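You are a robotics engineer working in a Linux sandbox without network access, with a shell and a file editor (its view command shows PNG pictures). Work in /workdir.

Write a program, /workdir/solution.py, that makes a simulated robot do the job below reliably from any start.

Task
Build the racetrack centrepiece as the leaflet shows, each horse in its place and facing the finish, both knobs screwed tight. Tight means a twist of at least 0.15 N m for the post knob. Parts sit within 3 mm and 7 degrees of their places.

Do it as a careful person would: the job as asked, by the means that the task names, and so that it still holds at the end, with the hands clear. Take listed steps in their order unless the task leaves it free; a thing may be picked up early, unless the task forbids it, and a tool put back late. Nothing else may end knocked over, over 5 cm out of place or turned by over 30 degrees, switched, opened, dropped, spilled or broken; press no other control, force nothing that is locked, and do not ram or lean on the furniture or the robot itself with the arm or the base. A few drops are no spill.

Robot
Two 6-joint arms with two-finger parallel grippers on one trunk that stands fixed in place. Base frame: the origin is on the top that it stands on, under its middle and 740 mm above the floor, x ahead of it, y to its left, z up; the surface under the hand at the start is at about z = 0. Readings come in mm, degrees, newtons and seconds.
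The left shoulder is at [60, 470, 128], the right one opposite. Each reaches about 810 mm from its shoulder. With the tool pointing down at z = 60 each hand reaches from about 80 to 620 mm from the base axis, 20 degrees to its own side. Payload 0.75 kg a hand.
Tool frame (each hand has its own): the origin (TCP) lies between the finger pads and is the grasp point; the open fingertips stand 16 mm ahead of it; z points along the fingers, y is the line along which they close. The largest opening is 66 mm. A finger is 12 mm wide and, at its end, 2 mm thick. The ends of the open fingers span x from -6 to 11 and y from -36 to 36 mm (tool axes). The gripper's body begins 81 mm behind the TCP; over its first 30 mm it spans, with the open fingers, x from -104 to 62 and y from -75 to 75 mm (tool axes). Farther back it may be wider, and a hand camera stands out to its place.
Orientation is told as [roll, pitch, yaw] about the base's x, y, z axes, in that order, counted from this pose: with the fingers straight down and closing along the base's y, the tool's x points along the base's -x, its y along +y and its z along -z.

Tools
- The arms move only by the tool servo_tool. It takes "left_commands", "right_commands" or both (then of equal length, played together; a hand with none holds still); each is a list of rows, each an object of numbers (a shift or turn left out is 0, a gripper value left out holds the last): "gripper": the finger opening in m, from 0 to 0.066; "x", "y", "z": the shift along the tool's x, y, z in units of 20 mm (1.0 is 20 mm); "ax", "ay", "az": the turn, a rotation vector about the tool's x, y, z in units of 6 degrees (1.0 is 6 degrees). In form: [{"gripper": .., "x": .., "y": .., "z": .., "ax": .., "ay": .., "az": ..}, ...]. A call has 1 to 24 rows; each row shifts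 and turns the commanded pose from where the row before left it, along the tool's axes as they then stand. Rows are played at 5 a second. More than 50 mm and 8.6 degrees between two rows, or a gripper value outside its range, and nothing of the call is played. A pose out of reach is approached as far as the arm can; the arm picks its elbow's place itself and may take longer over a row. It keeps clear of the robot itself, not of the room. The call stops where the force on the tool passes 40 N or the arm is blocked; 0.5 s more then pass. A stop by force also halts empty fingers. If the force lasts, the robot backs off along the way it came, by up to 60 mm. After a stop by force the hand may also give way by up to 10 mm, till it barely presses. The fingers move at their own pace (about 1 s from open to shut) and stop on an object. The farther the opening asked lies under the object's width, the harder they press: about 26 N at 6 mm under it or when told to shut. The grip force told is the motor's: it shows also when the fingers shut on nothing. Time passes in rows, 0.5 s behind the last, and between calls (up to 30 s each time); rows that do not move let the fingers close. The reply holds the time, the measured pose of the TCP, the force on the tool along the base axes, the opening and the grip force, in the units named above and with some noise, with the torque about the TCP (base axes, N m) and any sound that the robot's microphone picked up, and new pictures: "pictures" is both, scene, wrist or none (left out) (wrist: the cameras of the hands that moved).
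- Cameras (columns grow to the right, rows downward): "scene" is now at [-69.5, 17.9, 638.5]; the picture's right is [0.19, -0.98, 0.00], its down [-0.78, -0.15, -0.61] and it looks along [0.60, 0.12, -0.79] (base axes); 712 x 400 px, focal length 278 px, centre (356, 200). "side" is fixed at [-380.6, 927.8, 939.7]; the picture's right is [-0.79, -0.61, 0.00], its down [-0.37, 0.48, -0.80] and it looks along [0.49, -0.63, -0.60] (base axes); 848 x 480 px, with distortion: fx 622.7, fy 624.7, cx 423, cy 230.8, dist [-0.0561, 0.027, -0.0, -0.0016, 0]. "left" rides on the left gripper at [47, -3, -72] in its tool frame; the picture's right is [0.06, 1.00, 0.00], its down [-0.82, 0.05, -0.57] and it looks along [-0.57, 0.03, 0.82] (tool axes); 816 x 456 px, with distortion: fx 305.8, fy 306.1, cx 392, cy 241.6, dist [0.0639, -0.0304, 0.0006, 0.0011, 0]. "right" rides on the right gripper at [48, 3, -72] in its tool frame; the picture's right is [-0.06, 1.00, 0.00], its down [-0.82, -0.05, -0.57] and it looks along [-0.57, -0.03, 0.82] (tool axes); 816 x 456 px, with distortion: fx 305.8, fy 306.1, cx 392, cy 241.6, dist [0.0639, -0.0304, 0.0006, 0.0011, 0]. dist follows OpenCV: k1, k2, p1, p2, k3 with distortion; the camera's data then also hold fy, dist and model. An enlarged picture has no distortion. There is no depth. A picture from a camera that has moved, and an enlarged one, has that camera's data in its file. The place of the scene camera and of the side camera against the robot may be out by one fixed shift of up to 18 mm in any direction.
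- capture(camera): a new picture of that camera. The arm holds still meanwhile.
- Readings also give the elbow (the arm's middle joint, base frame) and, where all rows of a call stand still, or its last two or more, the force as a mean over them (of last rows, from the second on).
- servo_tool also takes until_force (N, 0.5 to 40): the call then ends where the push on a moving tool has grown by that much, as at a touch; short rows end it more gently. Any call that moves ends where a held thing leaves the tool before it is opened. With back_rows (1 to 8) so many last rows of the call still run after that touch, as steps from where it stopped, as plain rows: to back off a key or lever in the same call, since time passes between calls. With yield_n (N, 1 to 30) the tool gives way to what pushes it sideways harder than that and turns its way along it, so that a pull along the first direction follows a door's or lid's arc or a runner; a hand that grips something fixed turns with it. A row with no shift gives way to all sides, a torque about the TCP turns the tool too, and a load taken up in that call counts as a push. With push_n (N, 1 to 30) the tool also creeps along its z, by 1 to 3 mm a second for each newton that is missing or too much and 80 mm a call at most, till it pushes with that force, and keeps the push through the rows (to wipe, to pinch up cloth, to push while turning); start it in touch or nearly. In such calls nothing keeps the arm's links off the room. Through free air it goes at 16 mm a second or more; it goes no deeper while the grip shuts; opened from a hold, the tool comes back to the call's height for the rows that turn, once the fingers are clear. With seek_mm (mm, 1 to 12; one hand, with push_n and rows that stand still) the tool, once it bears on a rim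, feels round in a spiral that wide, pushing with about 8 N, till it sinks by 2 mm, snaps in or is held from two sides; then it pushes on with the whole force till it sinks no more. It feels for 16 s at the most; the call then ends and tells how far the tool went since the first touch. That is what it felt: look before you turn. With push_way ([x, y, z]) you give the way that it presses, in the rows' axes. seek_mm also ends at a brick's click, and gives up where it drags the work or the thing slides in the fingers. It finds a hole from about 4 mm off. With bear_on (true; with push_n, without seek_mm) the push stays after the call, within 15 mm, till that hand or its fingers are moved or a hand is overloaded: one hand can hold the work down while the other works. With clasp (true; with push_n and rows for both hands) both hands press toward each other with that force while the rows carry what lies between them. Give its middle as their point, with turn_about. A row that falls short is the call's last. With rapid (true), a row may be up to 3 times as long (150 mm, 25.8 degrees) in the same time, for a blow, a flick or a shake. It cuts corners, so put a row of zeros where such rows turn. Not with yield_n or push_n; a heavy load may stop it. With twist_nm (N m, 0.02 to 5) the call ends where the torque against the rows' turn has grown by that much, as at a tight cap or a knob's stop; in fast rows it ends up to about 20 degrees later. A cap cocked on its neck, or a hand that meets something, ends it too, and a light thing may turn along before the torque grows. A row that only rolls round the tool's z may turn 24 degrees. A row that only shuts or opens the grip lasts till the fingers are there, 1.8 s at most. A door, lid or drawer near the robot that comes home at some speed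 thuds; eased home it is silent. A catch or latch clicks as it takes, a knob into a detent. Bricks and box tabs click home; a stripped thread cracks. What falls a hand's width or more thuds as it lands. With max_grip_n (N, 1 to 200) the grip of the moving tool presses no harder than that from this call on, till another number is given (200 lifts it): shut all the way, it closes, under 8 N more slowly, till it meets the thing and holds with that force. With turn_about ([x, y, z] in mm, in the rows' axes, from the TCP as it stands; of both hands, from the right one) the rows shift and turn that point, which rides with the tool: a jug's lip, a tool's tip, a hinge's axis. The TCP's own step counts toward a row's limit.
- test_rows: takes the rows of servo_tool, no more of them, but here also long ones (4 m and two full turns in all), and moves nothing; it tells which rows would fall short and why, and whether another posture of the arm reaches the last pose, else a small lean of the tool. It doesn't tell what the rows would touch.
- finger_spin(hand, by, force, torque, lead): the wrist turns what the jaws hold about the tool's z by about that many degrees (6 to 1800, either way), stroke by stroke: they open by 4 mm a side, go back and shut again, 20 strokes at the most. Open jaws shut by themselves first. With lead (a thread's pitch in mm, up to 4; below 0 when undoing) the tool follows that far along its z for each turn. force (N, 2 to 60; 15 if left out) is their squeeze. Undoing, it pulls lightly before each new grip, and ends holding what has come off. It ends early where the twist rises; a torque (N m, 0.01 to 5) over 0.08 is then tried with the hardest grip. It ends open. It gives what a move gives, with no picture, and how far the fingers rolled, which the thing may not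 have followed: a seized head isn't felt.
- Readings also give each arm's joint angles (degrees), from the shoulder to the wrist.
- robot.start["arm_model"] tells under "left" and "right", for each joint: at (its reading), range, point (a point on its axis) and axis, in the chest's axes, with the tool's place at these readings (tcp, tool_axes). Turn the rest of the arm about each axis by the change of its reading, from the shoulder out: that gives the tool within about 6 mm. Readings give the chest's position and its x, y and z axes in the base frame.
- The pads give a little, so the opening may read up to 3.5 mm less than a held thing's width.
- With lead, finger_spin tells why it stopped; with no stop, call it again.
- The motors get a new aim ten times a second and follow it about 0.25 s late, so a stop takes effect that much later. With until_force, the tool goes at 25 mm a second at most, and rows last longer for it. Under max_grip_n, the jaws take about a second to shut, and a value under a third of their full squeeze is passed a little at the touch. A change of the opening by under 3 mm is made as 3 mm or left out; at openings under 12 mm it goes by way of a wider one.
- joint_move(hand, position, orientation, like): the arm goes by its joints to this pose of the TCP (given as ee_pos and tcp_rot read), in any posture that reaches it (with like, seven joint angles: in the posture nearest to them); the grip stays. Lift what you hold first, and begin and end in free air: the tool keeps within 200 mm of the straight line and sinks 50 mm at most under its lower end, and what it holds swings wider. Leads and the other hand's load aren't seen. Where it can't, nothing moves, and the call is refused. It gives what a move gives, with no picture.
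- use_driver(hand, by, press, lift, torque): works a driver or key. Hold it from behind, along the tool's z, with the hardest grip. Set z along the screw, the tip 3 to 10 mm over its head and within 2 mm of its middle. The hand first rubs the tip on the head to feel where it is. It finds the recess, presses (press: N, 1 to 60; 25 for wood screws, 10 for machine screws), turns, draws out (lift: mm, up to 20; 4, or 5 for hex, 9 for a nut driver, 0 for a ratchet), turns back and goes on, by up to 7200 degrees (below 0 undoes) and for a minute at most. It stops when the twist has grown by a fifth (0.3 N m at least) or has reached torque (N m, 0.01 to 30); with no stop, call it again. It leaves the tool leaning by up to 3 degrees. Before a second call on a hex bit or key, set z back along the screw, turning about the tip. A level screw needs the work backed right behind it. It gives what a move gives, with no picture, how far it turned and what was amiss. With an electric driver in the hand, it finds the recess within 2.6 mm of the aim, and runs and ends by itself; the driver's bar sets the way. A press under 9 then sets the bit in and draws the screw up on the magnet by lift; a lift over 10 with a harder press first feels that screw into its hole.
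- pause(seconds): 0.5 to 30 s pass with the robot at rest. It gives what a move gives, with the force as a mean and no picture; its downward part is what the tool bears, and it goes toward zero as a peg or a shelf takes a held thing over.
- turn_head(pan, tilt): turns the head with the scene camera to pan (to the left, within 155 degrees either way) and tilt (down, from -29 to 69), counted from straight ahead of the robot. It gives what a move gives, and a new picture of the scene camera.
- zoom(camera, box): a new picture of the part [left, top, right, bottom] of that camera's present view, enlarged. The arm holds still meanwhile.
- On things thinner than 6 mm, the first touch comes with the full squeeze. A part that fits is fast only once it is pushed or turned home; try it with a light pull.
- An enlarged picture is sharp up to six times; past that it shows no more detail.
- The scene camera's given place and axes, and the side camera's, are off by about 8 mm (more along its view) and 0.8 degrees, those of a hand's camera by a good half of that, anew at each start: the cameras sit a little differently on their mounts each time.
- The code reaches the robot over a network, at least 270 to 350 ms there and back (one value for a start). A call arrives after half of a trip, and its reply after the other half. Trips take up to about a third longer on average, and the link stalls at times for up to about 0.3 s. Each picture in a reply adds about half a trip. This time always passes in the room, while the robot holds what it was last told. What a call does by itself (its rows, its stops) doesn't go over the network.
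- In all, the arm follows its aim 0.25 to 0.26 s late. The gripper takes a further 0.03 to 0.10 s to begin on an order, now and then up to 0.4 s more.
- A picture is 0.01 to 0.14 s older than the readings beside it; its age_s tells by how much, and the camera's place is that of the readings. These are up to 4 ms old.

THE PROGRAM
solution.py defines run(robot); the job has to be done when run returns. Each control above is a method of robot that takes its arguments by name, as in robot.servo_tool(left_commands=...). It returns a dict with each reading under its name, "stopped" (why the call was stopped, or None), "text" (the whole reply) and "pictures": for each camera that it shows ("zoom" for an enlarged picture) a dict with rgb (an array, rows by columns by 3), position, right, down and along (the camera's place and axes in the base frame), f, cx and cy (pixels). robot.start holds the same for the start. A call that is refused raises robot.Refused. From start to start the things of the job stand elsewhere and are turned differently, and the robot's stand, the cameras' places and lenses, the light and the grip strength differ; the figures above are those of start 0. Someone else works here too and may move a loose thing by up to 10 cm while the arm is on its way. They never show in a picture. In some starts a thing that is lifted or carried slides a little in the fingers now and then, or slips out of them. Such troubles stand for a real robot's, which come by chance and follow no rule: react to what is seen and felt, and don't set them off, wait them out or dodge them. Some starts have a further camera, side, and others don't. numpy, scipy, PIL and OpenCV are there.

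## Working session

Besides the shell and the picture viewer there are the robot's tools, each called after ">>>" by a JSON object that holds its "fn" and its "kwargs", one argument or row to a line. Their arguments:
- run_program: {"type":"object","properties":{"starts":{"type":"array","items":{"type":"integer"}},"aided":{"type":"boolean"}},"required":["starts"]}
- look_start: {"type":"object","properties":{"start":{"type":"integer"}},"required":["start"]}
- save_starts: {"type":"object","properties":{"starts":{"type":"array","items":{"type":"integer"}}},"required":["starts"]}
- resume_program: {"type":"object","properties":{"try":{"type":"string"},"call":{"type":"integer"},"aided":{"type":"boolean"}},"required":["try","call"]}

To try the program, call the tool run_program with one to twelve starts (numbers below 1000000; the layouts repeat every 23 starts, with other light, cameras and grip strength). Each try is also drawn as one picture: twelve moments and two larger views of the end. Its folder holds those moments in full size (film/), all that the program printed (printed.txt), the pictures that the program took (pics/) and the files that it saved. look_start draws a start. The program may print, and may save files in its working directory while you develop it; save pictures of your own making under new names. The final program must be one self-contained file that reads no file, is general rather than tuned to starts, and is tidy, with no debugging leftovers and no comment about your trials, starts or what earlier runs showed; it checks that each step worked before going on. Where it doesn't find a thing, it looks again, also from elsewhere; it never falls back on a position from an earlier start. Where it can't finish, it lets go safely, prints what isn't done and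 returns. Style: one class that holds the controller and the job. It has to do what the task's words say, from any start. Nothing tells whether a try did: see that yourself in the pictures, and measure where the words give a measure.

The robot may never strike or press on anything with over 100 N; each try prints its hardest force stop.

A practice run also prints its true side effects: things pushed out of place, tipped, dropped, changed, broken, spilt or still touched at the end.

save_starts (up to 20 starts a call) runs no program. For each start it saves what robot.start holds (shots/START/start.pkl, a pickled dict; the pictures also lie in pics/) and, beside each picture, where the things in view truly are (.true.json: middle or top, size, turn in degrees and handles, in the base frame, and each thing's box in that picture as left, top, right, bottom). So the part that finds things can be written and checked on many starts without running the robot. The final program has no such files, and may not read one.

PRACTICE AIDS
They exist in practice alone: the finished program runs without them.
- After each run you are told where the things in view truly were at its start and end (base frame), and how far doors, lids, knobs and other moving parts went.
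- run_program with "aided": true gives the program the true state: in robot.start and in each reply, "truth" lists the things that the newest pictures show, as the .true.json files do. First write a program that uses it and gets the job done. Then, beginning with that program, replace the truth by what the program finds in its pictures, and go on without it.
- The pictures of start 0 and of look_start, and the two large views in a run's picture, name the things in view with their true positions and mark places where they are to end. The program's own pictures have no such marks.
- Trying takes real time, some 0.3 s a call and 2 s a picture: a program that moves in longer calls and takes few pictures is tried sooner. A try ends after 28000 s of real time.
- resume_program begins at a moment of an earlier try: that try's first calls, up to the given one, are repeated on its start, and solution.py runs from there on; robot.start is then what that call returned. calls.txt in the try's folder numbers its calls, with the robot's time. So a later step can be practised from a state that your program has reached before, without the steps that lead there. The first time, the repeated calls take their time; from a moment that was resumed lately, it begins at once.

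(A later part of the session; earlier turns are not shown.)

```bash
cd /workdir && cat src/10_core.py src/20_calib.py
```

```text
class Builder:
    """Holds the controller and the job."""

    def __init__(self, robot):
        self.robot = robot
        self.reading = dict(robot.start)
        self.arm = {hand: self.describe_arm(hand) for hand in HANDS}
        self.board = None
        self.scene_pose = None
        self.sightings = []
        self.parts = []
        self.trays = []
        self.refused = []
        self.bench = self.leaflet = None

    # ------------------------------------------------------------ talking to the robot

    def call(self, control, **arguments):
        reply = getattr(self.robot, control)(**arguments)
        self.reading.update(reply)
        if "the commanded pose is now the measured one" in reply["text"]:
            for hand in HANDS:
                if hand + "_commands" in arguments or arguments.get("hand") == hand:
                    self.arm[hand].command, self.arm[hand].aim = self.read_pose(hand), self.read_joints(hand)
        return reply

    def read_pose(self, hand):
        angles = Rotation.from_euler("xyz", self.reading[hand + "_tcp_rot"], degrees=True)
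        return frame(angles.as_matrix() @ TOOL_DOWN, self.reading[hand + "_ee_pos"])

    def read_joints(self, hand):
        """The motors' angles; those worked out from the tool's pose are the finer ones."""
        told = np.array(self.reading[hand + "_joint angles"])[JOINTS]
        fine = self.inverse(hand, self.read_pose(hand))
        return fine if np.all(np.abs(fine - told) < 1.0) else told

    def opening(self, hand):
        return self.reading[hand + "_gripper_width"]

    # ------------------------------------------------------------ kinematics

    def describe_arm(self, hand):
        start = self.robot.start
        model = start["arm_model"][hand]
        point, at = np.array(model["point"]), model["at"]
        upper = point[3] - point[1]
        ahead = np.cross(model["axis"][1], (0, 0, 1))
        arm = Record(
            side=np.sign(model["axis"][0][2]), shoulder=point[1] + start["chest position"],
            upper=norm(upper), fore=norm(point[5] - point[3]), hand=norm(point[5] - model["tcp"]),
            bend=np.degrees(np.arctan2(upper @ ahead, upper[2])) - at[1],
            limits=np.array(model["range"])[JOINTS].T,
            offsets=np.zeros(6), sag=np.zeros(3), aim=np.array(at)[JOINTS],
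            told_mount=inv(self.read_pose(hand)) @ told_pose(start["pictures"][hand]),
            command=self.read_pose(hand), held=None)
        arm.mount = arm.told_mount
        return arm

    def links(self, hand, joints):
        """Elbow, wrist and tool frame for joint angles (any leading shape)."""
        arm = self.arm[hand]
        q = np.moveaxis(np.asarray(joints, float), -1, 0)
        waist = turn(2, arm.side * q[0])
        elbow = arm.shoulder + (waist @ turn(1, q[1] + arm.bend))[..., 2] * arm.upper
        forearm = waist @ turn(1, q[1] + q[2] - 90)
        wrist = elbow + forearm[..., 0] * arm.fore
        tool = forearm @ turn(0, arm.side * q[3]) @ turn(1, q[4]) @ turn(0, arm.side * q[5]) @ TOOL_ON_WRIST
        return elbow, wrist, frame(tool, wrist + tool[..., 2] * arm.hand)

    def forward(self, hand, joints):
        return self.links(hand, joints)[2]

    def inverse(self, hand, pose):
        """Joint angles for tool frames, elbow up and wrist bent down; NaN out of reach."""
        arm = self.arm[hand]
        wrist = pose[..., :3, 3] - pose[..., :3, 2] * arm.hand - arm.shoulder
        span, waist = norm(wrist, axis=-1), heading(wrist)
        with np.errstate(invalid="ignore"):
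            fold = np.arccos((span ** 2 - arm.upper ** 2 - arm.fore ** 2) / (2 * arm.upper * arm.fore))
            rise = np.arccos((span ** 2 + arm.upper ** 2 - arm.fore ** 2) / (2 * span * arm.upper))
        shoulder = np.degrees(np.arccos(wrist[..., 2] / span) - rise) - arm.bend
        elbow = np.degrees(fold) + arm.bend
        forearm = turn(2, waist) @ turn(1, shoulder + elbow - 90)
        rest = np.swapaxes(forearm, -1, -2) @ pose[..., :3, :3] @ TOOL_ON_WRIST.T
        return np.stack([arm.side * waist, shoulder, elbow,
                         arm.side * np.degrees(np.arctan2(rest[..., 1, 0], -rest[..., 2, 0])),
                         np.degrees(np.arccos(np.clip(rest[..., 0, 0], -1, 1))),
                         arm.side * np.degrees(np.arctan2(rest[..., 0, 1], rest[..., 0, 2]))], -1)

    def joint_error(self, hand, joints, offsets=None, sag=None):
        """How far the links stand from the motors' readings: fixed offsets and sag under their weight."""
        arm = self.arm[hand]
        offsets, sag = (arm.offsets, arm.sag) if offsets is None else (offsets, sag)
        elbow, wrist, tool = self.links(hand, joints)
        out = unit((wrist - arm.shoulder) * (1, 1, 0))
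        middle = (wrist + tool[..., :3, 3]) / 2
        error = np.broadcast_to(offsets, np.shape(joints)).copy()
        error[..., 1] += sag[0] * (np.sum((middle - arm.shoulder) * out, -1) - 450) / 450
        error[..., 2] += sag[1] * (np.sum((middle - elbow) * out, -1) - 290) / 290
        error[..., 4] += sag[2] * np.sum(tool[..., :3, 2] * out, -1)
        return error

    def joints(self, hand):
        """The links' true angles."""
        motors = self.read_joints(hand)
        return motors + self.joint_error(hand, motors)

    def tool(self, hand):
        """The tool's true frame."""
        return self.forward(hand, self.joints(hand))

    # ------------------------------------------------------------ moving

    def rows_to(self, hand, aims, grip=None):
        """servo_tool rows that lead the commanded pose through these motor angles."""
        arm = self.arm[hand]
        rows = []
        for target in self.forward(hand, aims):
            whole = amount(inv(arm.command) @ target)
            pieces = int(max(norm(whole[:3]) / 49, norm(whole[3:]) / 8.5)) + 1
            for pose in blend(arm.command, target, np.arange(1, pieces + 1) / pieces):
                step = amount(inv(arm.command) @ pose) / (20, 20, 20, 6, 6, 6)
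                rows.append(dict(zip(("x", "y", "z", "ax", "ay", "az"), map(float, step))))
                arm.command = pose
        arm.aim = np.array(aims[-1])
        if grip is not None:
            rows[0]["gripper"] = float(np.clip(grip, 0, WIDEST)) / 1000
        return rows

    def restart_command(self, hand, joints):
        """Goes to these angles by a move that leaves the commanded pose exactly known."""
        arm = self.arm[hand]
        arm.aim = joints - self.joint_error(hand, joints)
        arm.command = self.forward(hand, arm.aim)
        angles = Rotation.from_matrix(arm.command[:3, :3] @ TOOL_DOWN).as_euler("xyz", degrees=True)
        return self.call("joint_move", hand=hand, position=arm.command[:3, 3].tolist(), orientation=angles.tolist(),
                         like=np.insert(arm.aim, 2, 0).tolist())

    def friction(self, hand, joints):
        """How far the aims have to lead the motors to bear the arm's weight, and how much more to move them."""
        arm = self.arm[hand]
        elbow, wrist, tool = self.links(hand, joints)
        out = unit((wrist - arm.shoulder) * (1, 1, 0))
        levers = np.array([elbow - arm.shoulder, wrist - elbow, tool[:3, 3] - wrist]) @ out / 300
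        load = np.array([0, levers @ (1, 0.75, 0.3), levers @ (0, 0.32, 0.15), 0, 0.35 * levers[2], 0])
        return -load, np.array([0.17, 0.33 + 0.6 * abs(load[1]), 0.41, 0.22, 0.21, 0.22])

    def with_lag(self, hand, path):
        """Motor aims that make the links follow a path in spite of friction; the first only takes up the slack."""
        path = np.asarray(path, float)
        wanted = path - self.joint_error(hand, path - self.arm[hand].offsets)
        stands = self.read_joints(hand)
        weight, drag = self.friction(hand, stands)
        way = np.zeros(6)
        aims = [stands + weight + 0.8 * drag * np.clip((wanted[0] - stands) / 0.1, -1, 1)]
        for angles in wanted:
            moves = np.abs(angles - stands) > 0.06
            way = np.where(moves, np.sign(angles - stands), way)
            stands = np.where(moves | (way * (angles - stands) > 0), angles, stands)
            weight, drag = self.friction(hand, stands)
            aims.append(stands + weight + way * drag)
        return np.array(aims)

    def follow(self, hand, path, grip=None, rest=0, picture=False, **options):
        """Plays a path of true joint angles, one a row."""
        arm = self.arm[hand]
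        if np.isnan(path).any():
            raise Trouble(f"the {hand} arm does not reach")
        rows = self.rows_to(hand, self.with_lag(hand, path), grip) + [{}] * rest
        while rows:
            batch, rows = rows[:24], rows[24:]
            extra = {"pictures": "wrist"} if picture and not rows else {}
            reply = self.call("servo_tool", **{hand + "_commands": batch}, **options, **extra)
            if "out of reach" in reply["text"]:
                self.refused.append((hand, arm.command))
                self.restart_command(hand, self.joints(hand))
                raise Trouble(f"the {hand} arm fell short")
            if reply["stopped"]:
                break
        return reply

    def pace(self, hand, waypoints, speed=40.0, spin=8.0):
        """Cuts a path of joint angles into rows of at most speed mm and spin degrees, easing in and out."""
        waypoints = np.asarray(waypoints, float)
        if np.isnan(waypoints).any():
            raise Trouble(f"the {hand} arm does not reach")
        fine = np.concatenate([np.linspace(a, b, 12, endpoint=False) for a, b in zip(waypoints, waypoints[1:])]
                              + [waypoints[-1:]])
        poses = self.forward(hand, fine)
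        steps = amount(inv(poses[:-1]) @ poses[1:])
        cost = np.max([norm(steps[:, :3], axis=1) / speed, norm(steps[:, 3:], axis=1) / spin,
                       np.abs(np.diff(fine, axis=0)).max(1) / (1.8 * spin)], 0)
        done = np.r_[0, np.cumsum(cost + 1e-9)]
        if done[-1] > 2:
            marks = np.r_[np.linspace(0.5, done[-1] - 0.6, int(np.ceil(done[-1] - 1.1)) + 1), done[-1] - 0.12, done[-1]]
        else:
            marks = np.linspace(0, done[-1], int(np.ceil(done[-1])) + 1)[1:]
        return np.stack([np.interp(marks, done, column) for column in fine.T], -1)

    def swing(self, hand, *waypoints, speed=40.0, spin=8.0, **options):
        """Moves by the joints through waypoints."""
        return self.follow(hand, self.pace(hand, [self.joints(hand), *waypoints], speed, spin), **options)

    def line(self, hand, start, end):
        """Joint angles along the tool's straight way between two frames."""
        step = amount(inv(start) @ end)
        count = int(max(norm(step[:3]) / 15, norm(step[3:]) / 8)) + 1
        return self.inverse(hand, blend(start, end, np.arange(1, count + 1) / count))

    def glide(self, hand, pose, speed=12.0, spin=4.0, **options):
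        """Moves the tool straight to a frame."""
        return self.swing(hand, *self.line(hand, self.tool(hand), pose), speed=speed, spin=spin, **options)

    def grip(self, hand, width, **options):
        return self.call("servo_tool", **{hand + "_commands": [{"gripper": float(np.clip(width, 0, WIDEST)) / 1000}]},
                         **options)

    # ------------------------------------------------------------ finding the board and calibrating on it

    def scene_view(self, reply, key):
        picture = reply["pictures"][key]
        return make_view(picture, told_pose(picture) if self.scene_pose is None else self.scene_pose)

    def scene_zoom(self, points, margin=1.15):
        """An enlarged scene picture that holds these points."""
        pixels = project(self.overview, points)
        size = np.array(self.overview.rgb.shape[1::-1])
        half = np.clip((np.ptp(pixels, axis=0) * margin / size).max(), 1 / 6, 1) * size / 2
        middle = np.clip((pixels.min(0) + pixels.max(0)) / 2, half, size - half)
        box = np.r_[np.floor(middle - half), np.ceil(middle + half)].clip(0, np.r_[size, size])
        return self.scene_view(self.call("zoom", camera="scene", box=[int(edge) for edge in box]), "zoom")

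    def wrist_view(self, hand, reply=None):
        reply = reply if reply and hand in reply.get("pictures", {}) else self.call("capture", camera=hand)
        return make_view(reply["pictures"][hand], self.tool(hand) @ self.arm[hand].mount)

    def rough_board(self, view):
        """Lays the two green strips of the board over a whole scene picture."""
        red, green, blue = np.moveaxis(view.rgb.astype(np.float32), -1, 0)
        grass = cv2.GaussianBlur(((green - np.maximum(red, blue)) > 0.1 * (green + 20)).astype(np.float32), (0, 0), 1.2)
        x, y = (grid.ravel() for grid in np.meshgrid(np.arange(BOARD_X[0] - 30, BOARD_X[1] + 30, 14),
                                                     np.arange(BOARD_Y[0] - 30, BOARD_Y[1] + 30, 10)))
        strips = ((x > BOARD_X[0]) & (x < BOARD_X[1]) & (y > BOARD_Y[0]) & (y < BOARD_Y[1]) & (np.abs(y) > TRACK_Y))
        spots = onto_level(view, np.argwhere(grass > 0.8)[:, ::-1], BOARD_HEIGHT) if (grass > 0.8).any() else []
        if len(spots) < 50:
            return None
        middle = (np.mean(BOARD_X), np.mean(BOARD_Y), 0)
        best = np.r_[np.median(spots, 0)[:2], 0]
        for reach, step, swing, swing_step in ((120, 20, 180, 12), (24, 6, 12, 3), (6, 2, 3, 1)):
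            shifts = np.arange(-reach, reach + 1, step)
            trials = best + np.stack(np.meshgrid(shifts, shifts, np.arange(-swing, swing + 1, swing_step)), -1).reshape(-1, 3)
            poses = frame(turn(2, trials[:, 2]), np.c_[trials[:, :2], np.full(len(trials), BOARD_HEIGHT)]) @ shift(*np.negative(middle))
            scores = np.concatenate([sample(grass, project(view, carry(part, np.c_[x, y, 0 * x]))) @ (2.0 * strips - 1)
                                     for part in np.array_split(poses, 20)])
            best = trials[scores.argmax()]
        return poses[scores.argmax()] if scores.max() > 0.4 * strips.sum() else None

    def camera_by_holes(self, view, slack, widest=31):
        """The camera's frame in the board's, from the holes in its picture; slack is the prediction's doubt in mm."""
        spots = dark_spots(view.rgb, widest)
        holes = carry(self.board, HOLES)
        if len(spots) < 6:
            return None
        seen = onto_level(view, spots, self.board[2, 3])[:, :2]
        spot, hole = np.nonzero(norm(seen[:, None] - holes[:, :2], axis=2) < slack)
        best = (0, None)
        for angle in np.linspace(-1, 1, 5) * slack / 8:
            for scale in 1 + np.linspace(-1, 1, 5) * slack / 450:
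                laid = (holes[None, :, :2] - holes[hole, None, :2]) @ turn(2, angle)[:2, :2].T * scale + seen[spot, None]
                gaps = norm(laid[:, :, None] - seen, axis=3)
                scores = np.maximum(0, 1 - gaps.min(2) / 8).sum(1)
                if len(scores) and scores.max() > best[0]:
                    best = (scores.max(), gaps[scores.argmax()])
        if best[1] is None:
            return None
        gaps, limit, step = best[1], 7, np.zeros(6)
        for limit_after in (8, 4, 2, 1.2, 1.0):
            found = gaps.min(1) < limit
            if found.sum() < 5:
                return None
            points, pixels = holes[found], spots[gaps.argmin(1)[found]]
            result = least_squares(lambda s: (project(view, points, view.pose @ motion(s)) - pixels).ravel(),
                                   step, loss="soft_l1", f_scale=0.3)
            step = result.x
            gaps, limit = norm(project(view, holes, view.pose @ motion(step))[:, None] - spots, axis=2), limit_after
        found = gaps.min(1) < limit
        if found.sum() < 8 or np.linalg.svd(holes[found] - holes[found].mean(0))[1][1] < 60:
            return None
        return Record(pose=inv(self.board) @ view.pose @ motion(step), doubt=0.3 ** 2 * inv(result.jac.T @ result.jac))

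    def find_board(self):
        """Turns the head to the board and ties the scene camera to it."""
        for pan, tilt in ((None, None), (0, 55), (25, 55), (-25, 55), (0, 40), (0, 68)):
            self.scene_pose = None
            reply = self.call("capture", camera="scene") if pan is None else self.call("turn_head", pan=pan, tilt=tilt)
            view = self.scene_view(reply, "scene")
            self.board = self.rough_board(view)
            if self.board is None:
                continue
            towards = carry(self.board, (-140, -40, 0)) - view.pose[:3, 3]
            self.overview = self.scene_view(self.call("turn_head", pan=float(heading(towards)), tilt=58.0), "scene")
            corners = [(x, y, 0) for x in BOARD_X for y in BOARD_Y]
            camera = self.camera_by_holes(self.scene_zoom(carry(self.board, corners), 1.05), 40, 21)
            if camera is not None:
                self.scene_on_board = camera.pose
                self.overview.pose = self.scene_pose = self.board @ self.scene_on_board
                return
        raise Trouble("the board was not found")

    def solve_calibration(self):
        """Fits joint offsets, sag, camera mounts and the board's place to all sightings of the board."""
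        first = self.board
        doubt = np.r_[8, 8, 8, 1, np.tile([1, 1.2, 1.5, 4, 4, 4, 4, 4, 7, 0.4, 0.4, 0.4, 0.5, 0.5, 0.5], 2)]
        doubt[:4] = (40, 40, 0.7, 5)
        groups = {hand: [np.array(column) for column in zip(*[s[1:] for s in self.sightings if s[0] == hand])]
                  for hand in HANDS}

        def unpack(values):
            board = shift(z=BOARD_HEIGHT - first[2, 3]) @ first @ motion(np.r_[values[:3], 0, 0, values[3]])
            return board, dict(zip(HANDS, values[4:].reshape(2, -1)))

        def misfit(values):
            board, arms = unpack(values)
            out = [values / doubt]
            for hand, own in arms.items():
                if groups[hand]:
                    motors, cameras, weights = groups[hand]
                    tools = self.forward(hand, motors + self.joint_error(hand, motors, own[:6], own[12:]))
                    gap = amount(inv(tools @ self.arm[hand].told_mount @ motion(own[6:12])) @ board @ cameras)
                    out.append((weights @ gap[..., None]).ravel())
            return np.concatenate(out)

        result = least_squares(misfit, np.zeros(len(doubt)), loss="soft_l1", f_scale=2.0, x_scale=doubt)
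        self.board, arms = unpack(result.x)
        for hand, own in arms.items():
            arm = self.arm[hand]
            arm.offsets, arm.mount, arm.sag = own[:6], arm.told_mount @ motion(own[6:12]), own[12:]
        self.overview.pose = self.scene_pose = self.board @ self.scene_on_board
        return result

    def tool_frame(self, hand, point, lean=0.0, bearing=0.0, roll=0.0):
        """A tool frame at a point; the fingers lean towards a bearing counted from the arm's own line."""
        along = heading(np.asarray(point, float) - self.arm[hand].shoulder)
        return frame(turn(2, along + bearing) @ turn(1, -lean) @ turn(2, roll - bearing) @ TOOL_DOWN, point)

    def parked(self, hand):
        arm = self.arm[hand]
        return self.inverse(hand, self.tool_frame(hand, arm.shoulder * (1, 1, 0) + (270, 0, 300), 10))

    def park(self, hand):
        """Takes a hand out of the other's way and out of the scene camera's."""
        if np.abs(self.joints(hand) - self.parked(hand)).max() > 10:
            self.travel(hand, self.parked(hand))

    def wake(self, hand):
        """Draws the arm in from wherever it starts."""
        parked = self.parked(hand)
        self.swing(hand, np.r_[self.joints(hand)[0], parked[1:]], parked, grip=WIDEST)
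        self.restart_command(hand, parked)

    def calibrate(self, hand):
        """Looks at the board from a spread of postures, near and far."""
        arm = self.arm[hand]
        foot, side = arm.shoulder * (1, 1, 0), arm.side
        middle = carry(self.board, (-130, 0, 0))
        full, bearing = norm((middle - foot)[:2]), heading(middle - foot)
        poses = []
        for short, aside, height, lean, way, roll in (
                (100, 0, 230, 0, 0, 0), (60, 0, 150, 20, 0, 50), (10, -4, 130, 25, 40, 110), (40, 5, 140, 25, 90, 20),
                (170, 3, 170, 0, 0, -20), (30, -5, 130, 25, -80, -60), (0, 0, 140, 30, -20, -120), (130, 0, 190, 25, 0, 0)):
            span = min(full - short, 525 + 160 * np.sin(np.radians(lean)) * np.cos(np.radians(way)))
            point = foot + turn(2, bearing + aside) @ (span, 0, height)
            poses.append(self.tool_frame(hand, point, lean, way * side, roll * side))
        for joints in self.inverse(hand, np.array(poses)):
            if np.isnan(joints).any() or joints[4] < 22:
                continue
            reply = self.swing(hand, joints, rest=1, picture=True)
            seen = sum(s[0] == hand for s in self.sightings)
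            camera = self.camera_by_holes(self.wrist_view(hand, reply), 50 if seen < 2 else 25)
            if camera is not None:
                wobble = np.diag(np.square([0.5, 0.5, 0.5, 0.1, 0.1, 0.1]))
                weights = inv(np.linalg.cholesky(camera.doubt + wobble))
                self.sightings.append((hand, self.read_joints(hand), camera.pose, weights))
                self.solve_calibration()
        self.swing(hand, self.parked(hand))
```

```bash
cd /workdir && cat src/30_plan.py src/40_find.py src/50_hold.py
```

```text
    # ------------------------------------------------------------ keeping clear

    def arm_shapes(self, hand):
        """The arm as it stands, as (shape, pose) pairs."""
        arm = self.arm[hand]
        elbow, wrist, tool = self.links(hand, self.joints(hand))
        shapes = [(PALM_SHAPE, tool), (fingers(round(self.opening(hand))), tool)]
        for start, end, shape in ((arm.shoulder, elbow, UPPER_ARM), (elbow, wrist, FOREARM)):
            x, y = unit(end - start), unit(np.cross((0, 0, 1), wrist - arm.shoulder))
            shapes.append((shape, frame(np.c_[x, y, np.cross(x, y)], start)))
        return shapes

    def floors(self):
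        return [(TABLE, np.eye(4)), (BOARD, self.board)] + [(TRAY.shape, tray) for tray in self.trays]

    def fixtures(self):
        return ([(LEAFLET, self.leaflet), (POLE, np.eye(4))]
                + [(ARM_BASE, shift(*self.arm[hand].shoulder[:2])) for hand in HANDS])

    def lying_about(self, without=()):
        return [(part.kind.shape, part.pose) for part in self.parts
                if part.pose is not None and not any(part is other for other in without)]

    def world(self, hand, without=(), other_parked=False):
        """The planes of all that this hand has to keep clear of."""
        def planes(shapes):
            return np.concatenate([shape.bulk @ inv(pose) for shape, pose in shapes])

        loose = self.lying_about(without) + [(SURROUNDINGS, self.bench)]
        other = [] if other_parked else self.arm_shapes(OTHER[hand])
        return Record(floors=planes(self.floors()), things=planes(loose + self.fixtures() + other),
                      by_links=planes(loose + self.fixtures()[:2] + other))

    @staticmethod
    def gaps(solids, poses, groups, most=60.0):
        """For each pose, the least distance from groups of points that ride with it to any of the solids."""
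        least = np.full(len(poses), most)
        for points in groups:
            middle = (points.min(0) + points.max(0)) / 2
            rough = (solids[..., :3] @ carry(poses, middle[None])[:, 0].T + solids[..., 3:]).max(1).T
            pose, solid = np.nonzero(rough - norm(points - middle, axis=1).max() < least[:, None])
            planes = (solids[solid] @ poses[pose]).astype(np.float32)
            spots = np.c_[points, np.ones(len(points))].astype(np.float32).T
            heights = (planes.reshape(-1, 4) @ spots).reshape(len(pose), solids.shape[1], len(points))
            np.minimum.at(least, pose, heights.max(1).min(1))
        return least

    def clearances(self, hand, world, joints, opening, load=None):
        """Columns: fingers to floors, fingers to things, palm and links to floors, to things, to the arm itself."""
        arm = self.arm[hand]
        elbow, wrist, tool = self.links(hand, joints)
        tips = fingers(round(opening)).skins + ([] if load is None else [load])
        balls = np.linspace(np.broadcast_to(arm.shoulder, elbow.shape), elbow, 7)[2:], np.linspace(elbow, wrist, 7)[1:]
        links = (np.concatenate(balls) @ world.by_links[..., :3].reshape(-1, 3).T + world.by_links[..., 3].ravel())
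        links = links.reshape(links.shape[:2] + world.by_links.shape[:2]).max(3).min((0, 2)) - 38
        corners = carry(tool, np.concatenate([PALM[0], PALM[2], PALM[3]]))
        own = []
        for start, end, radius in ((arm.shoulder, elbow, 36), (elbow, wrist, 24)):
            start, axis = np.broadcast_to(start, end.shape)[:, None], (end - start)[:, None]
            share = np.clip(np.sum((corners - start) * axis, -1) / np.sum(axis * axis, -1), 0, 1)
            own.append(norm(corners - start - share[..., None] * axis, axis=-1).min(1) - radius)
        return np.stack([self.gaps(world.floors, tool, tips, 80.0), self.gaps(world.things, tool, tips),
                         self.gaps(world.floors, tool, PALM_SKIN),
                         np.minimum(self.gaps(world.things, tool, PALM_SKIN), links), np.min(own, 0)], 1)

    def strain(self, hand, joints):
        """How awkward a posture is; inf where the arm cannot be trusted to take it."""
        arm = self.arm[hand]
        joints = np.asarray(joints, float)
        motors = joints - arm.offsets
        fold = motors[..., 2] - arm.bend
        low, high = arm.limits + [[25], [-25]] * np.array([1, 0.2, 0.3, 3.2, 0.1, 0.2])
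        with np.errstate(invalid="ignore"):
            fine = np.all((motors > low) & (motors < high), -1) & (motors[..., 4] > 20) & (fold > 17)
        cost = ((np.maximum(45 - fold, 0) / 20) ** 2 + (np.maximum(np.abs(motors[..., 4] - 75) - 30, 0) / 20) ** 2
                + (motors[..., 3] / 75) ** 2 + (motors[..., 5] / 220) ** 2 + (np.maximum(fold - 140, 0) / 20) ** 2)
        return np.where(fine, cost, np.inf)

    def raised(self, hand, joints, height):
        """The posture with the tool that much higher, drawn in as far as the arm needs."""
        arm = self.arm[hand]
        pose = shift(z=height) @ self.forward(hand, joints)
        wrist = pose[:3, 3] - pose[:3, 2] * arm.hand - arm.shoulder
        longest = max(580, norm(wrist - (0, 0, height)))
        excess = max(norm(wrist[:2]) - np.sqrt(max(longest ** 2 - wrist[2] ** 2, 0)), 0)
        return self.inverse(hand, shift(*(-excess * unit(wrist[:2]))) @ pose)

    def route(self, hand, goal, world, opening, load=None):
        """Waypoints of joint angles that lead to the goal with room to spare, or None."""
        start = self.joints(hand)
        ends = self.clearances(hand, world, np.array([start, goal]), opening, load)
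        places = self.forward(hand, np.array([start, goal]))[:, :3, 3]
        scale = np.array([9, 8, 6, 2.5, 3, 1.5])
        known = {}

        def leg_room(a, b):
            key = a.tobytes() + b.tobytes()
            if key not in known:
                steps = np.linspace(a, b, int(norm((b - a) * scale) / 22) + 2)
                away = norm(self.forward(hand, steps)[:, None, :3, 3] - places, axis=2)
                eased = np.minimum(ends - 2, 0.7 * ends)[None] + 0.22 * np.maximum(away - 25, 0)[..., None]
                needed = np.minimum(eased.min(1), (65, 28, 55, 28, 6))
                known[key] = (self.clearances(hand, world, steps, opening, load) - needed).min()
            return known[key]

        def options(joints):
            raised = [self.raised(hand, joints, height) for height in (35, 70, 120, 190, 270)]
            return [[]] + [[q] for q in raised if np.isfinite(self.strain(hand, q))]

        middles = [[]]
        for waist, roll in ((start, start), (goal, goal), ((start + goal) / 2,) * 2, (start, goal), (goal, start)):
            for reach, height in ((330, 260), (330, 380), (460, 300)):
                middle = self.inverse(hand, self.tool_frame(hand, self.arm[hand].shoulder * (1, 1, 0) + (reach, 0, height), 15))
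                middles.append([np.r_[waist[0], middle[1:5], roll[5]]])
        paths = [[start, *a, *m, *b, goal] for a in options(start) for m in middles for b in options(goal)]
        paths.sort(key=lambda path: norm(np.diff(path, axis=0) * scale, axis=1).sum() + 20 * len(path))
        for spare in (0, -5, -12):
            for path in paths:
                if all(leg_room(a, b) > spare for a, b in zip(path, path[1:])):
                    return path[1:]
        return None

    def travel(self, hand, goal, opening=None, **options):
        """Takes the hand, with what it holds, through free air to a posture."""
        held = self.arm[hand].held
        width = max(self.opening(hand), opening or 0)
        load = None if held is None else carry(held.in_hand, held.part.kind.shape.corners)
        path = self.route(hand, goal, self.world(hand, [held.part] if held else []), width, load)
        if path is None:
            raise Trouble(f"no free way for the {hand} arm")
        reply = self.swing(hand, *path, grip=opening, **options)
        if reply["stopped"]:
            raise Trouble(f"the {hand} arm was stopped on its way")
        return reply

    def viewpoints(self, hand, point, distance, slants=(0, 25, 50)):
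        """Safe postures whose hand camera sees a point clear of the fingers, the handiest first, with their rays."""
        arm = self.arm[hand]
        bearing, slant, roll = (grid.ravel() for grid in np.meshgrid(np.arange(0, 360, 30), slants, np.arange(0, 360, 45)))
        rays = turn(2, bearing) @ turn(1, -slant) @ turn(2, roll) @ TOOL_DOWN
        cameras = frame(rays @ turn(1, 18), point - distance * rays[..., 2])
        joints = self.inverse(hand, cameras @ shift(*-arm.mount[:3, 3]))
        cost = self.strain(hand, joints) + slant / 50
        order = np.argsort(cost)[:np.isfinite(cost).sum()]
        if len(order):
            room = self.clearances(hand, self.world(hand, other_parked=True), joints[order], WIDEST)
            order = order[np.all(room > (30, 25, 30, 25, 10), 1)]
        return joints[order], rays[order, :, 2]


    # ------------------------------------------------------------ finding the parts

    def panorama(self):
        """The scene camera's whole view, put together from nine enlargements."""
        whole = self.scene_view(self.call("capture", camera="scene"), "scene")
        height, width = whole.rgb.shape[:2]
        view = Record(rgb=cv2.resize(whole.rgb, None, fx=3, fy=3), pose=whole.pose, dist=whole.dist,
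                      focal=whole.focal * 3, centre=whole.centre * 3 + 1)
        columns, rows = (np.round(np.linspace(0, size, 4)).astype(int).tolist() for size in (width, height))
        for top, bottom in zip(rows, rows[1:]):
            for left, right in zip(columns, columns[1:]):
                tile = self.scene_view(self.call("zoom", camera="scene", box=[left, top, right, bottom]), "zoom")
                gain = whole.rgb[top:bottom, left:right].mean((0, 1)) / tile.rgb.mean((0, 1))
                scale = view.focal / tile.focal
                cv2.warpAffine((tile.rgb * gain).clip(0, 255).astype(np.uint8),
                               np.c_[np.diag(scale), view.centre - scale * tile.centre],
                               view.rgb.shape[1::-1], view.rgb, cv2.INTER_LINEAR, cv2.BORDER_TRANSPARENT)
        return view

    def floor_at(self, points):
        """The height of the table, the board or a tray under points."""
        height = np.zeros(np.shape(points)[:-1])
        for shape, pose in self.floors()[1:]:
            local = carry(inv(pose), points)[..., :2]
            over = np.all((local > shape.corners.min(0)[:2]) & (local < shape.corners.max(0)[:2]), -1)
            height = np.where(over, pose[2, 3], height)
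        return height

    def grounds(self):
        """The corners of the evenly coloured faces that parts may lie on."""
        slabs = [carry(pose, shape.corners) for shape, pose in self.floors()[1:]]
        return slabs + [slab[1::2] for slab in slabs] + [carry(self.board, strip) for strip in GRASS.solids]

    def screens(self, view, without=()):
        """All that may hide something in a view, as (shape, pose, margin)."""
        shapes = [(shape, pose, 1.0) for shape, pose in self.lying_about(without)]
        shapes += [(shape, pose, 0.0) for shape, pose in self.fixtures()]
        for hand in HANDS:
            palm, tips, *links = self.arm_shapes(hand)
            own = norm(carry(palm[1], self.arm[hand].mount[:3, 3]) - view.pose[:3, 3]) < 20
            shapes += [(*tips, 1.0)] if own else [(*tips, 2.0), (*palm, 4.0)] + [(*link, 0.0) for link in links]
        return shapes

    @staticmethod
    def fit_resting(kind, pose, looks, slack, **options):
        """Fits a part that rests on something level."""
        yaw = 0 if kind.round and abs(pose[2, 2]) > 0.99 else np.degrees(slack / kind.shape.radius) * 1.3
        return fit_shape(kind.shape, pose, looks, (slack, slack, 1.0, 0, 0, yaw), **options)

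    def seeds(self, kind, view, found, near, within):
        """Points on the bench where a paint map is densest."""
        grid = carry(self.bench, np.stack(np.meshgrid(np.arange(*WORK_X, 3.0), np.arange(*WORK_Y, 3.0), 0), -1)[:, :, 0])
        grid[..., 2] = self.floor_at(grid) + 14
        pixels = project(view, grid)
        seen = in_picture(view, pixels) & (unit(grid - view.pose[:3, 3]) @ view.pose[:3, 2] > 0.5)
        if near is not None:
            seen &= norm(grid[..., :2] - near[:2], axis=-1) < within
        density = cv2.GaussianBlur(sample(found, pixels) * seen, (0, 0), kind.shape.radius / 9)
        window = np.ones((int(kind.shape.radius / 4) * 2 + 1,) * 2, np.uint8)
        peaks = (density >= cv2.dilate(density, window)) & (density > 0.11)
        return grid[peaks][np.argsort(-density[peaks] / grid[peaks][:, 2])[:10]]

    def search(self, kind, views, near=None, within=150.0, without=(), guesses=()):
        """Fits of a kind of part at guessed poses and on the first view's unexplained patches of paint, best first."""
        looks = [(view, self.screens(view, without)) for view in views]
        view, screens = looks[0]
        known = [screen[:2] for screen in screens] + [(SURROUNDINGS, self.bench)]
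        if kind.paint not in ("black", "white"):
            known = [(shape, pose) for shape, pose in known if shape.coats[0] not in ("black", "table")]
        if kind is TRAY:
            found = cv2.morphologyEx(paint_map(view, kind.paint, known + [(BOARD, self.board)]), cv2.MORPH_CLOSE, np.ones((25, 25)))
        else:
            found = paint_map(view, kind.paint, known, self.grounds())
        groups = [[(pose, -0.1)] for pose in guesses] + [
            placings(kind, view, found, seed, float(self.floor_at(seed)))
            for seed in self.seeds(kind, view, found, near, within)]
        fits = []
        for group in filter(None, groups):
            trials = [(self.fit_resting(kind, pose, looks, 3.0, passes=2, count=110), handicap) for pose, handicap in group]
            first, handicap = max(trials, key=lambda trial: trial[0].score - trial[1])
            away = unit((first.pose[:3, 3] - view.pose[:3, 3]) * (1, 1, 0)) * min(kind.shape.radius / 8, 9)
            best = max((self.fit_resting(kind, shift(*(away * way)) @ first.pose, looks, 2.0) for way in (0, -1, 1)),
                       key=lambda fit: fit.score)
            best.cover = sample(found, project(view, carry(best.pose, kind.core))).mean()
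            best.worth = best.score - handicap - 0.5 * max(0.8 - best.share, 0) - max(0.5 - best.cover, 0) * (handicap >= 0)
            fits.append(best)
        return sorted(fits, key=lambda fit: -fit.worth)

    def slots(self, name):
        """Where parts of this kind may sit in the trays."""
        trays = [pose for tray in self.trays for pose in tray @ TRAY.symmetry if pose[:3, 0] @ self.bench[:3, 0] > 0.5]
        return [tray @ shift(x, y) for tray in trays for x, y in SLOTS.get(name, ())]

    def note_parts(self, view, names=tuple(KINDS)):
        """Gives the parts of these kinds whose places are unknown the best fits in a view, paint by paint."""
        for paint in PAINTS:
            lost = [part for part in self.parts if part.pose is None and part.name in names and part.kind.paint == paint]
            fits = [(fit.worth + KINDS[name].shape.radius / 400, name, fit.pose) for name in {part.name for part in lost}
                    for fit in self.search(KINDS[name], [view], guesses=self.slots(name)) if fit.worth > 0.48]
            for _, name, pose in sorted(fits, key=lambda fit: -fit[0]):
                core = carry(pose, KINDS[name].core)
                part = next((part for part in lost if part.name == name and part.pose is None), None)
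                if part and all(np.isfinite(enters(other.kind.shape, other.pose, view.pose[:3, 3], core, 1.5)).mean() < 0.45
                                for other in lost if other.pose is not None):
                    part.pose = pose

    def survey(self):
        """Finds the leaflet, the trays and the parts."""
        view = self.panorama()
        self.bench = self.board.copy()
        self.leaflet = self.bench @ shift(-150, 190, -BOARD_HEIGHT)
        screens = [screen for screen in self.screens(view) if screen[0] is not LEAFLET] + [(BOARD, self.board, 0.0)]
        starts = [self.leaflet @ motion((x, y, 0, 0, 0, yaw)) for x in (-36, -12, 12, 36) for y in (-14, 10) for yaw in (-2, 2)]
        self.leaflet = max((fit_shape(LEAFLET, pose, [(view, screens)], (8, 8, 0, 0, 0, 2), passes=4) for pose in starts),
                           key=lambda fit: fit.score).pose
        self.trays = [fit.pose for fit in self.search(TRAY, [view])[:2] if fit.worth > 0.3]
        self.parts = [Record(name=name, kind=KINDS[name], pose=None, plugged=False, step=None) for name, *_ in STEPS]
        self.note_parts(view)

    # ------------------------------------------------------------ choosing grasps and stations

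    def hold_costs(self, hand, world, tools, widths, lift):
        """How awkward it is to come to each of these tool frames, to stand there and to rise from it."""
        slant = angle_between(tools[:, :3, 2], (0, 0, -1))
        stages = [self.inverse(hand, poses) for poses in (tools, tools @ shift(z=-APPROACH), shift(z=lift + HOVER) @ tools)]
        cost = np.max([self.strain(hand, joints) for joints in stages], 0) + (slant / 40) ** 2
        cost += np.degrees(np.arcsin(np.abs(tools[:, 2, 1]).clip(0, 1))) / 20
        with np.errstate(invalid="ignore"):
            cost[(slant > 65) | (np.ptp(stages, axis=0).max(1) > 60)] = np.inf
        for width in np.unique(widths):
            rooms = []
            for joints in stages:
                live = np.flatnonzero(np.isfinite(cost) & (widths == width))
                if len(live):
                    room = np.full((len(cost), 5), np.inf)
                    room[live] = self.clearances(hand, world, joints[live], width + 12)
                    cost[np.any(room < LEAST_ROOM, 1)] = np.inf
                    rooms.append(room)
            if rooms:
                lack = np.maximum(GOOD_ROOM - np.min(rooms, 0), 0) / (GOOD_ROOM - LEAST_ROOM)
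                cost += 2 * np.sum(lack ** 2, 1)
        refused = [tool for who, tool in self.refused if who == hand]
        for tool in refused:
            near = (norm(tools[:, :3, 3] - tool[:3, 3], axis=1) < 20) & (np.einsum("nij,ij->n", tools[:, :3, :3], tool[:3, :3]) > 2.8)
            cost[near] += 6
        return cost

    def grasp_table(self, part, place):
        """For each hand and each grasp of a part at a place: the least cost over the part's symmetries, and that tool frame."""
        kind, costs, tools = part.kind, [], []
        variants = (place.pose @ kind.symmetry)[:, None] @ kind.grasps
        widths = np.tile(kind.widths, len(variants))
        for hand in HANDS:
            world = self.world(hand, [part], other_parked=True)
            cost = self.hold_costs(hand, world, variants.reshape(-1, 4, 4), widths, place.lift).reshape(len(variants), -1)
            if place.screwed:
                slant = angle_between(kind.grasps[:, :3, 2], (0, 0, -1))
                cost = np.where(slant < 16, cost + slant / 2, np.inf)
            costs.append(cost.min(0) + np.abs(kind.grasps[:, 0, 3] + 10 * kind.grasps[:, 0, 2]) / 60)
            tools.append(variants[cost.argmin(0), np.arange(len(kind.grasps))])
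        return np.concatenate(costs), np.concatenate(tools)

    def room_for(self, part, poses, floors=()):
        """How far a part in each of these poses would be from everything else."""
        shapes = self.lying_about([part]) + self.fixtures() + [(SURROUNDINGS, self.bench), *floors]
        solids = np.concatenate([shape.bulk @ inv(pose) for shape, pose in shapes])
        return self.gaps(solids, poses, [skin(block(*zip(part.kind.shape.corners.min(0), part.kind.shape.corners.max(0))))])

    def table_spots(self, part, rest, yaws):
        """Free places on the table that are handy for both arms, or for one."""
        spots = np.stack(np.meshgrid(np.arange(90, 560, 30), np.arange(-450, 451, 30), 0), -1).reshape(-1, 3)
        spots = spots[carry(inv(self.bench), spots)[:, 1] > WORK_Y[0] + 90]
        spans = np.array([norm(spots[:, :2] - self.arm[hand].shoulder[:2], axis=1) for hand in HANDS])
        places = []
        for yaw in yaws:
            poses = frame(turn(2, yaw), spots) @ resting(part.kind, rest, (0, 0), 0)
            room = self.room_for(part, poses, self.floors()[1:])
            for awkward in (spans.max(0), *np.abs(spans - 420)):
                places.append(poses[np.argmin(awkward + 6 * (60 - room) + 1000 * (room < 22))])
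        return [Record(pose=pose, lift=0.0, plugged=False, screwed=False) for pose in places]

    def stations(self, part, lying):
        """Where a part can be set down to be taken again."""
        kind = part.kind
        if lying:
            rests = [rest for rest in kind.rests if abs(rest[2, 2]) < 0.3][:len(kind.symmetry) > 2]
            return [place for rest in rests for place in self.table_spots(part, rest, range(0, 360, 45))]
        if kind.foot == 0:
            return self.table_spots(part, np.eye(3), [0] if kind.round else range(0, 180, 30))
        fitting = [self.place_of(step) for step in STEPS if KINDS[step[0]].foot == PEG and (
            KINDS[step[0]].shape.radius == kind.shape.radius or kind.round and len(KINDS[step[0]].symmetry) > 2)]
        return [place for place in fitting if self.room_for(part, place.pose[None])[0] > 4]

    def place_of(self, step):
        name, point, yaw = step
        return Record(pose=self.board @ frame(turn(2, yaw), point), lift=KINDS[name].sink, plugged=True, screwed=name == "knob")

    def plan(self, part, goal):
        """The first leg of the handiest way to a goal: the hand, its tool frame on the part and where the part goes."""
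        sunk = self.floor_at(part.pose[:3, 3]) - carry(part.pose, part.kind.shape.corners)[:, 2].min()
        lift = part.kind.sink if part.plugged else max(float(sunk), 0)
        here, tools = self.grasp_table(part, Record(pose=part.pose, lift=lift, screwed=False))
        places, tables = [goal], [self.grasp_table(part, goal)[0]]
        for lying in (None, False, True):
            if lying is not None:
                places += self.stations(part, lying)
                tables += [self.grasp_table(part, place)[0] for place in places[len(tables):]]
            costs = np.array(tables)
            onward = np.r_[0, np.full(len(places) - 1, np.inf)]
            for _ in range(2):
                onward[1:] = ((costs[1:, None] + costs).min(2) + onward).min(1) + STATION_COST
            totals = here + costs + onward[:, None]
            if totals.min() < {None: 1.5, False: 3.5, True: 0}[lying] * STATION_COST:
                break
        if np.isinf(totals.min()):
            return None
        place, choice = np.unravel_index(totals.argmin(), totals.shape)
        hand, grasp = divmod(choice, len(part.kind.grasps))
        return Record(hand=HANDS[hand], tool=tools[choice], width=part.kind.widths[grasp], lift=lift,
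                      place=places[place], cost=totals.min())
```

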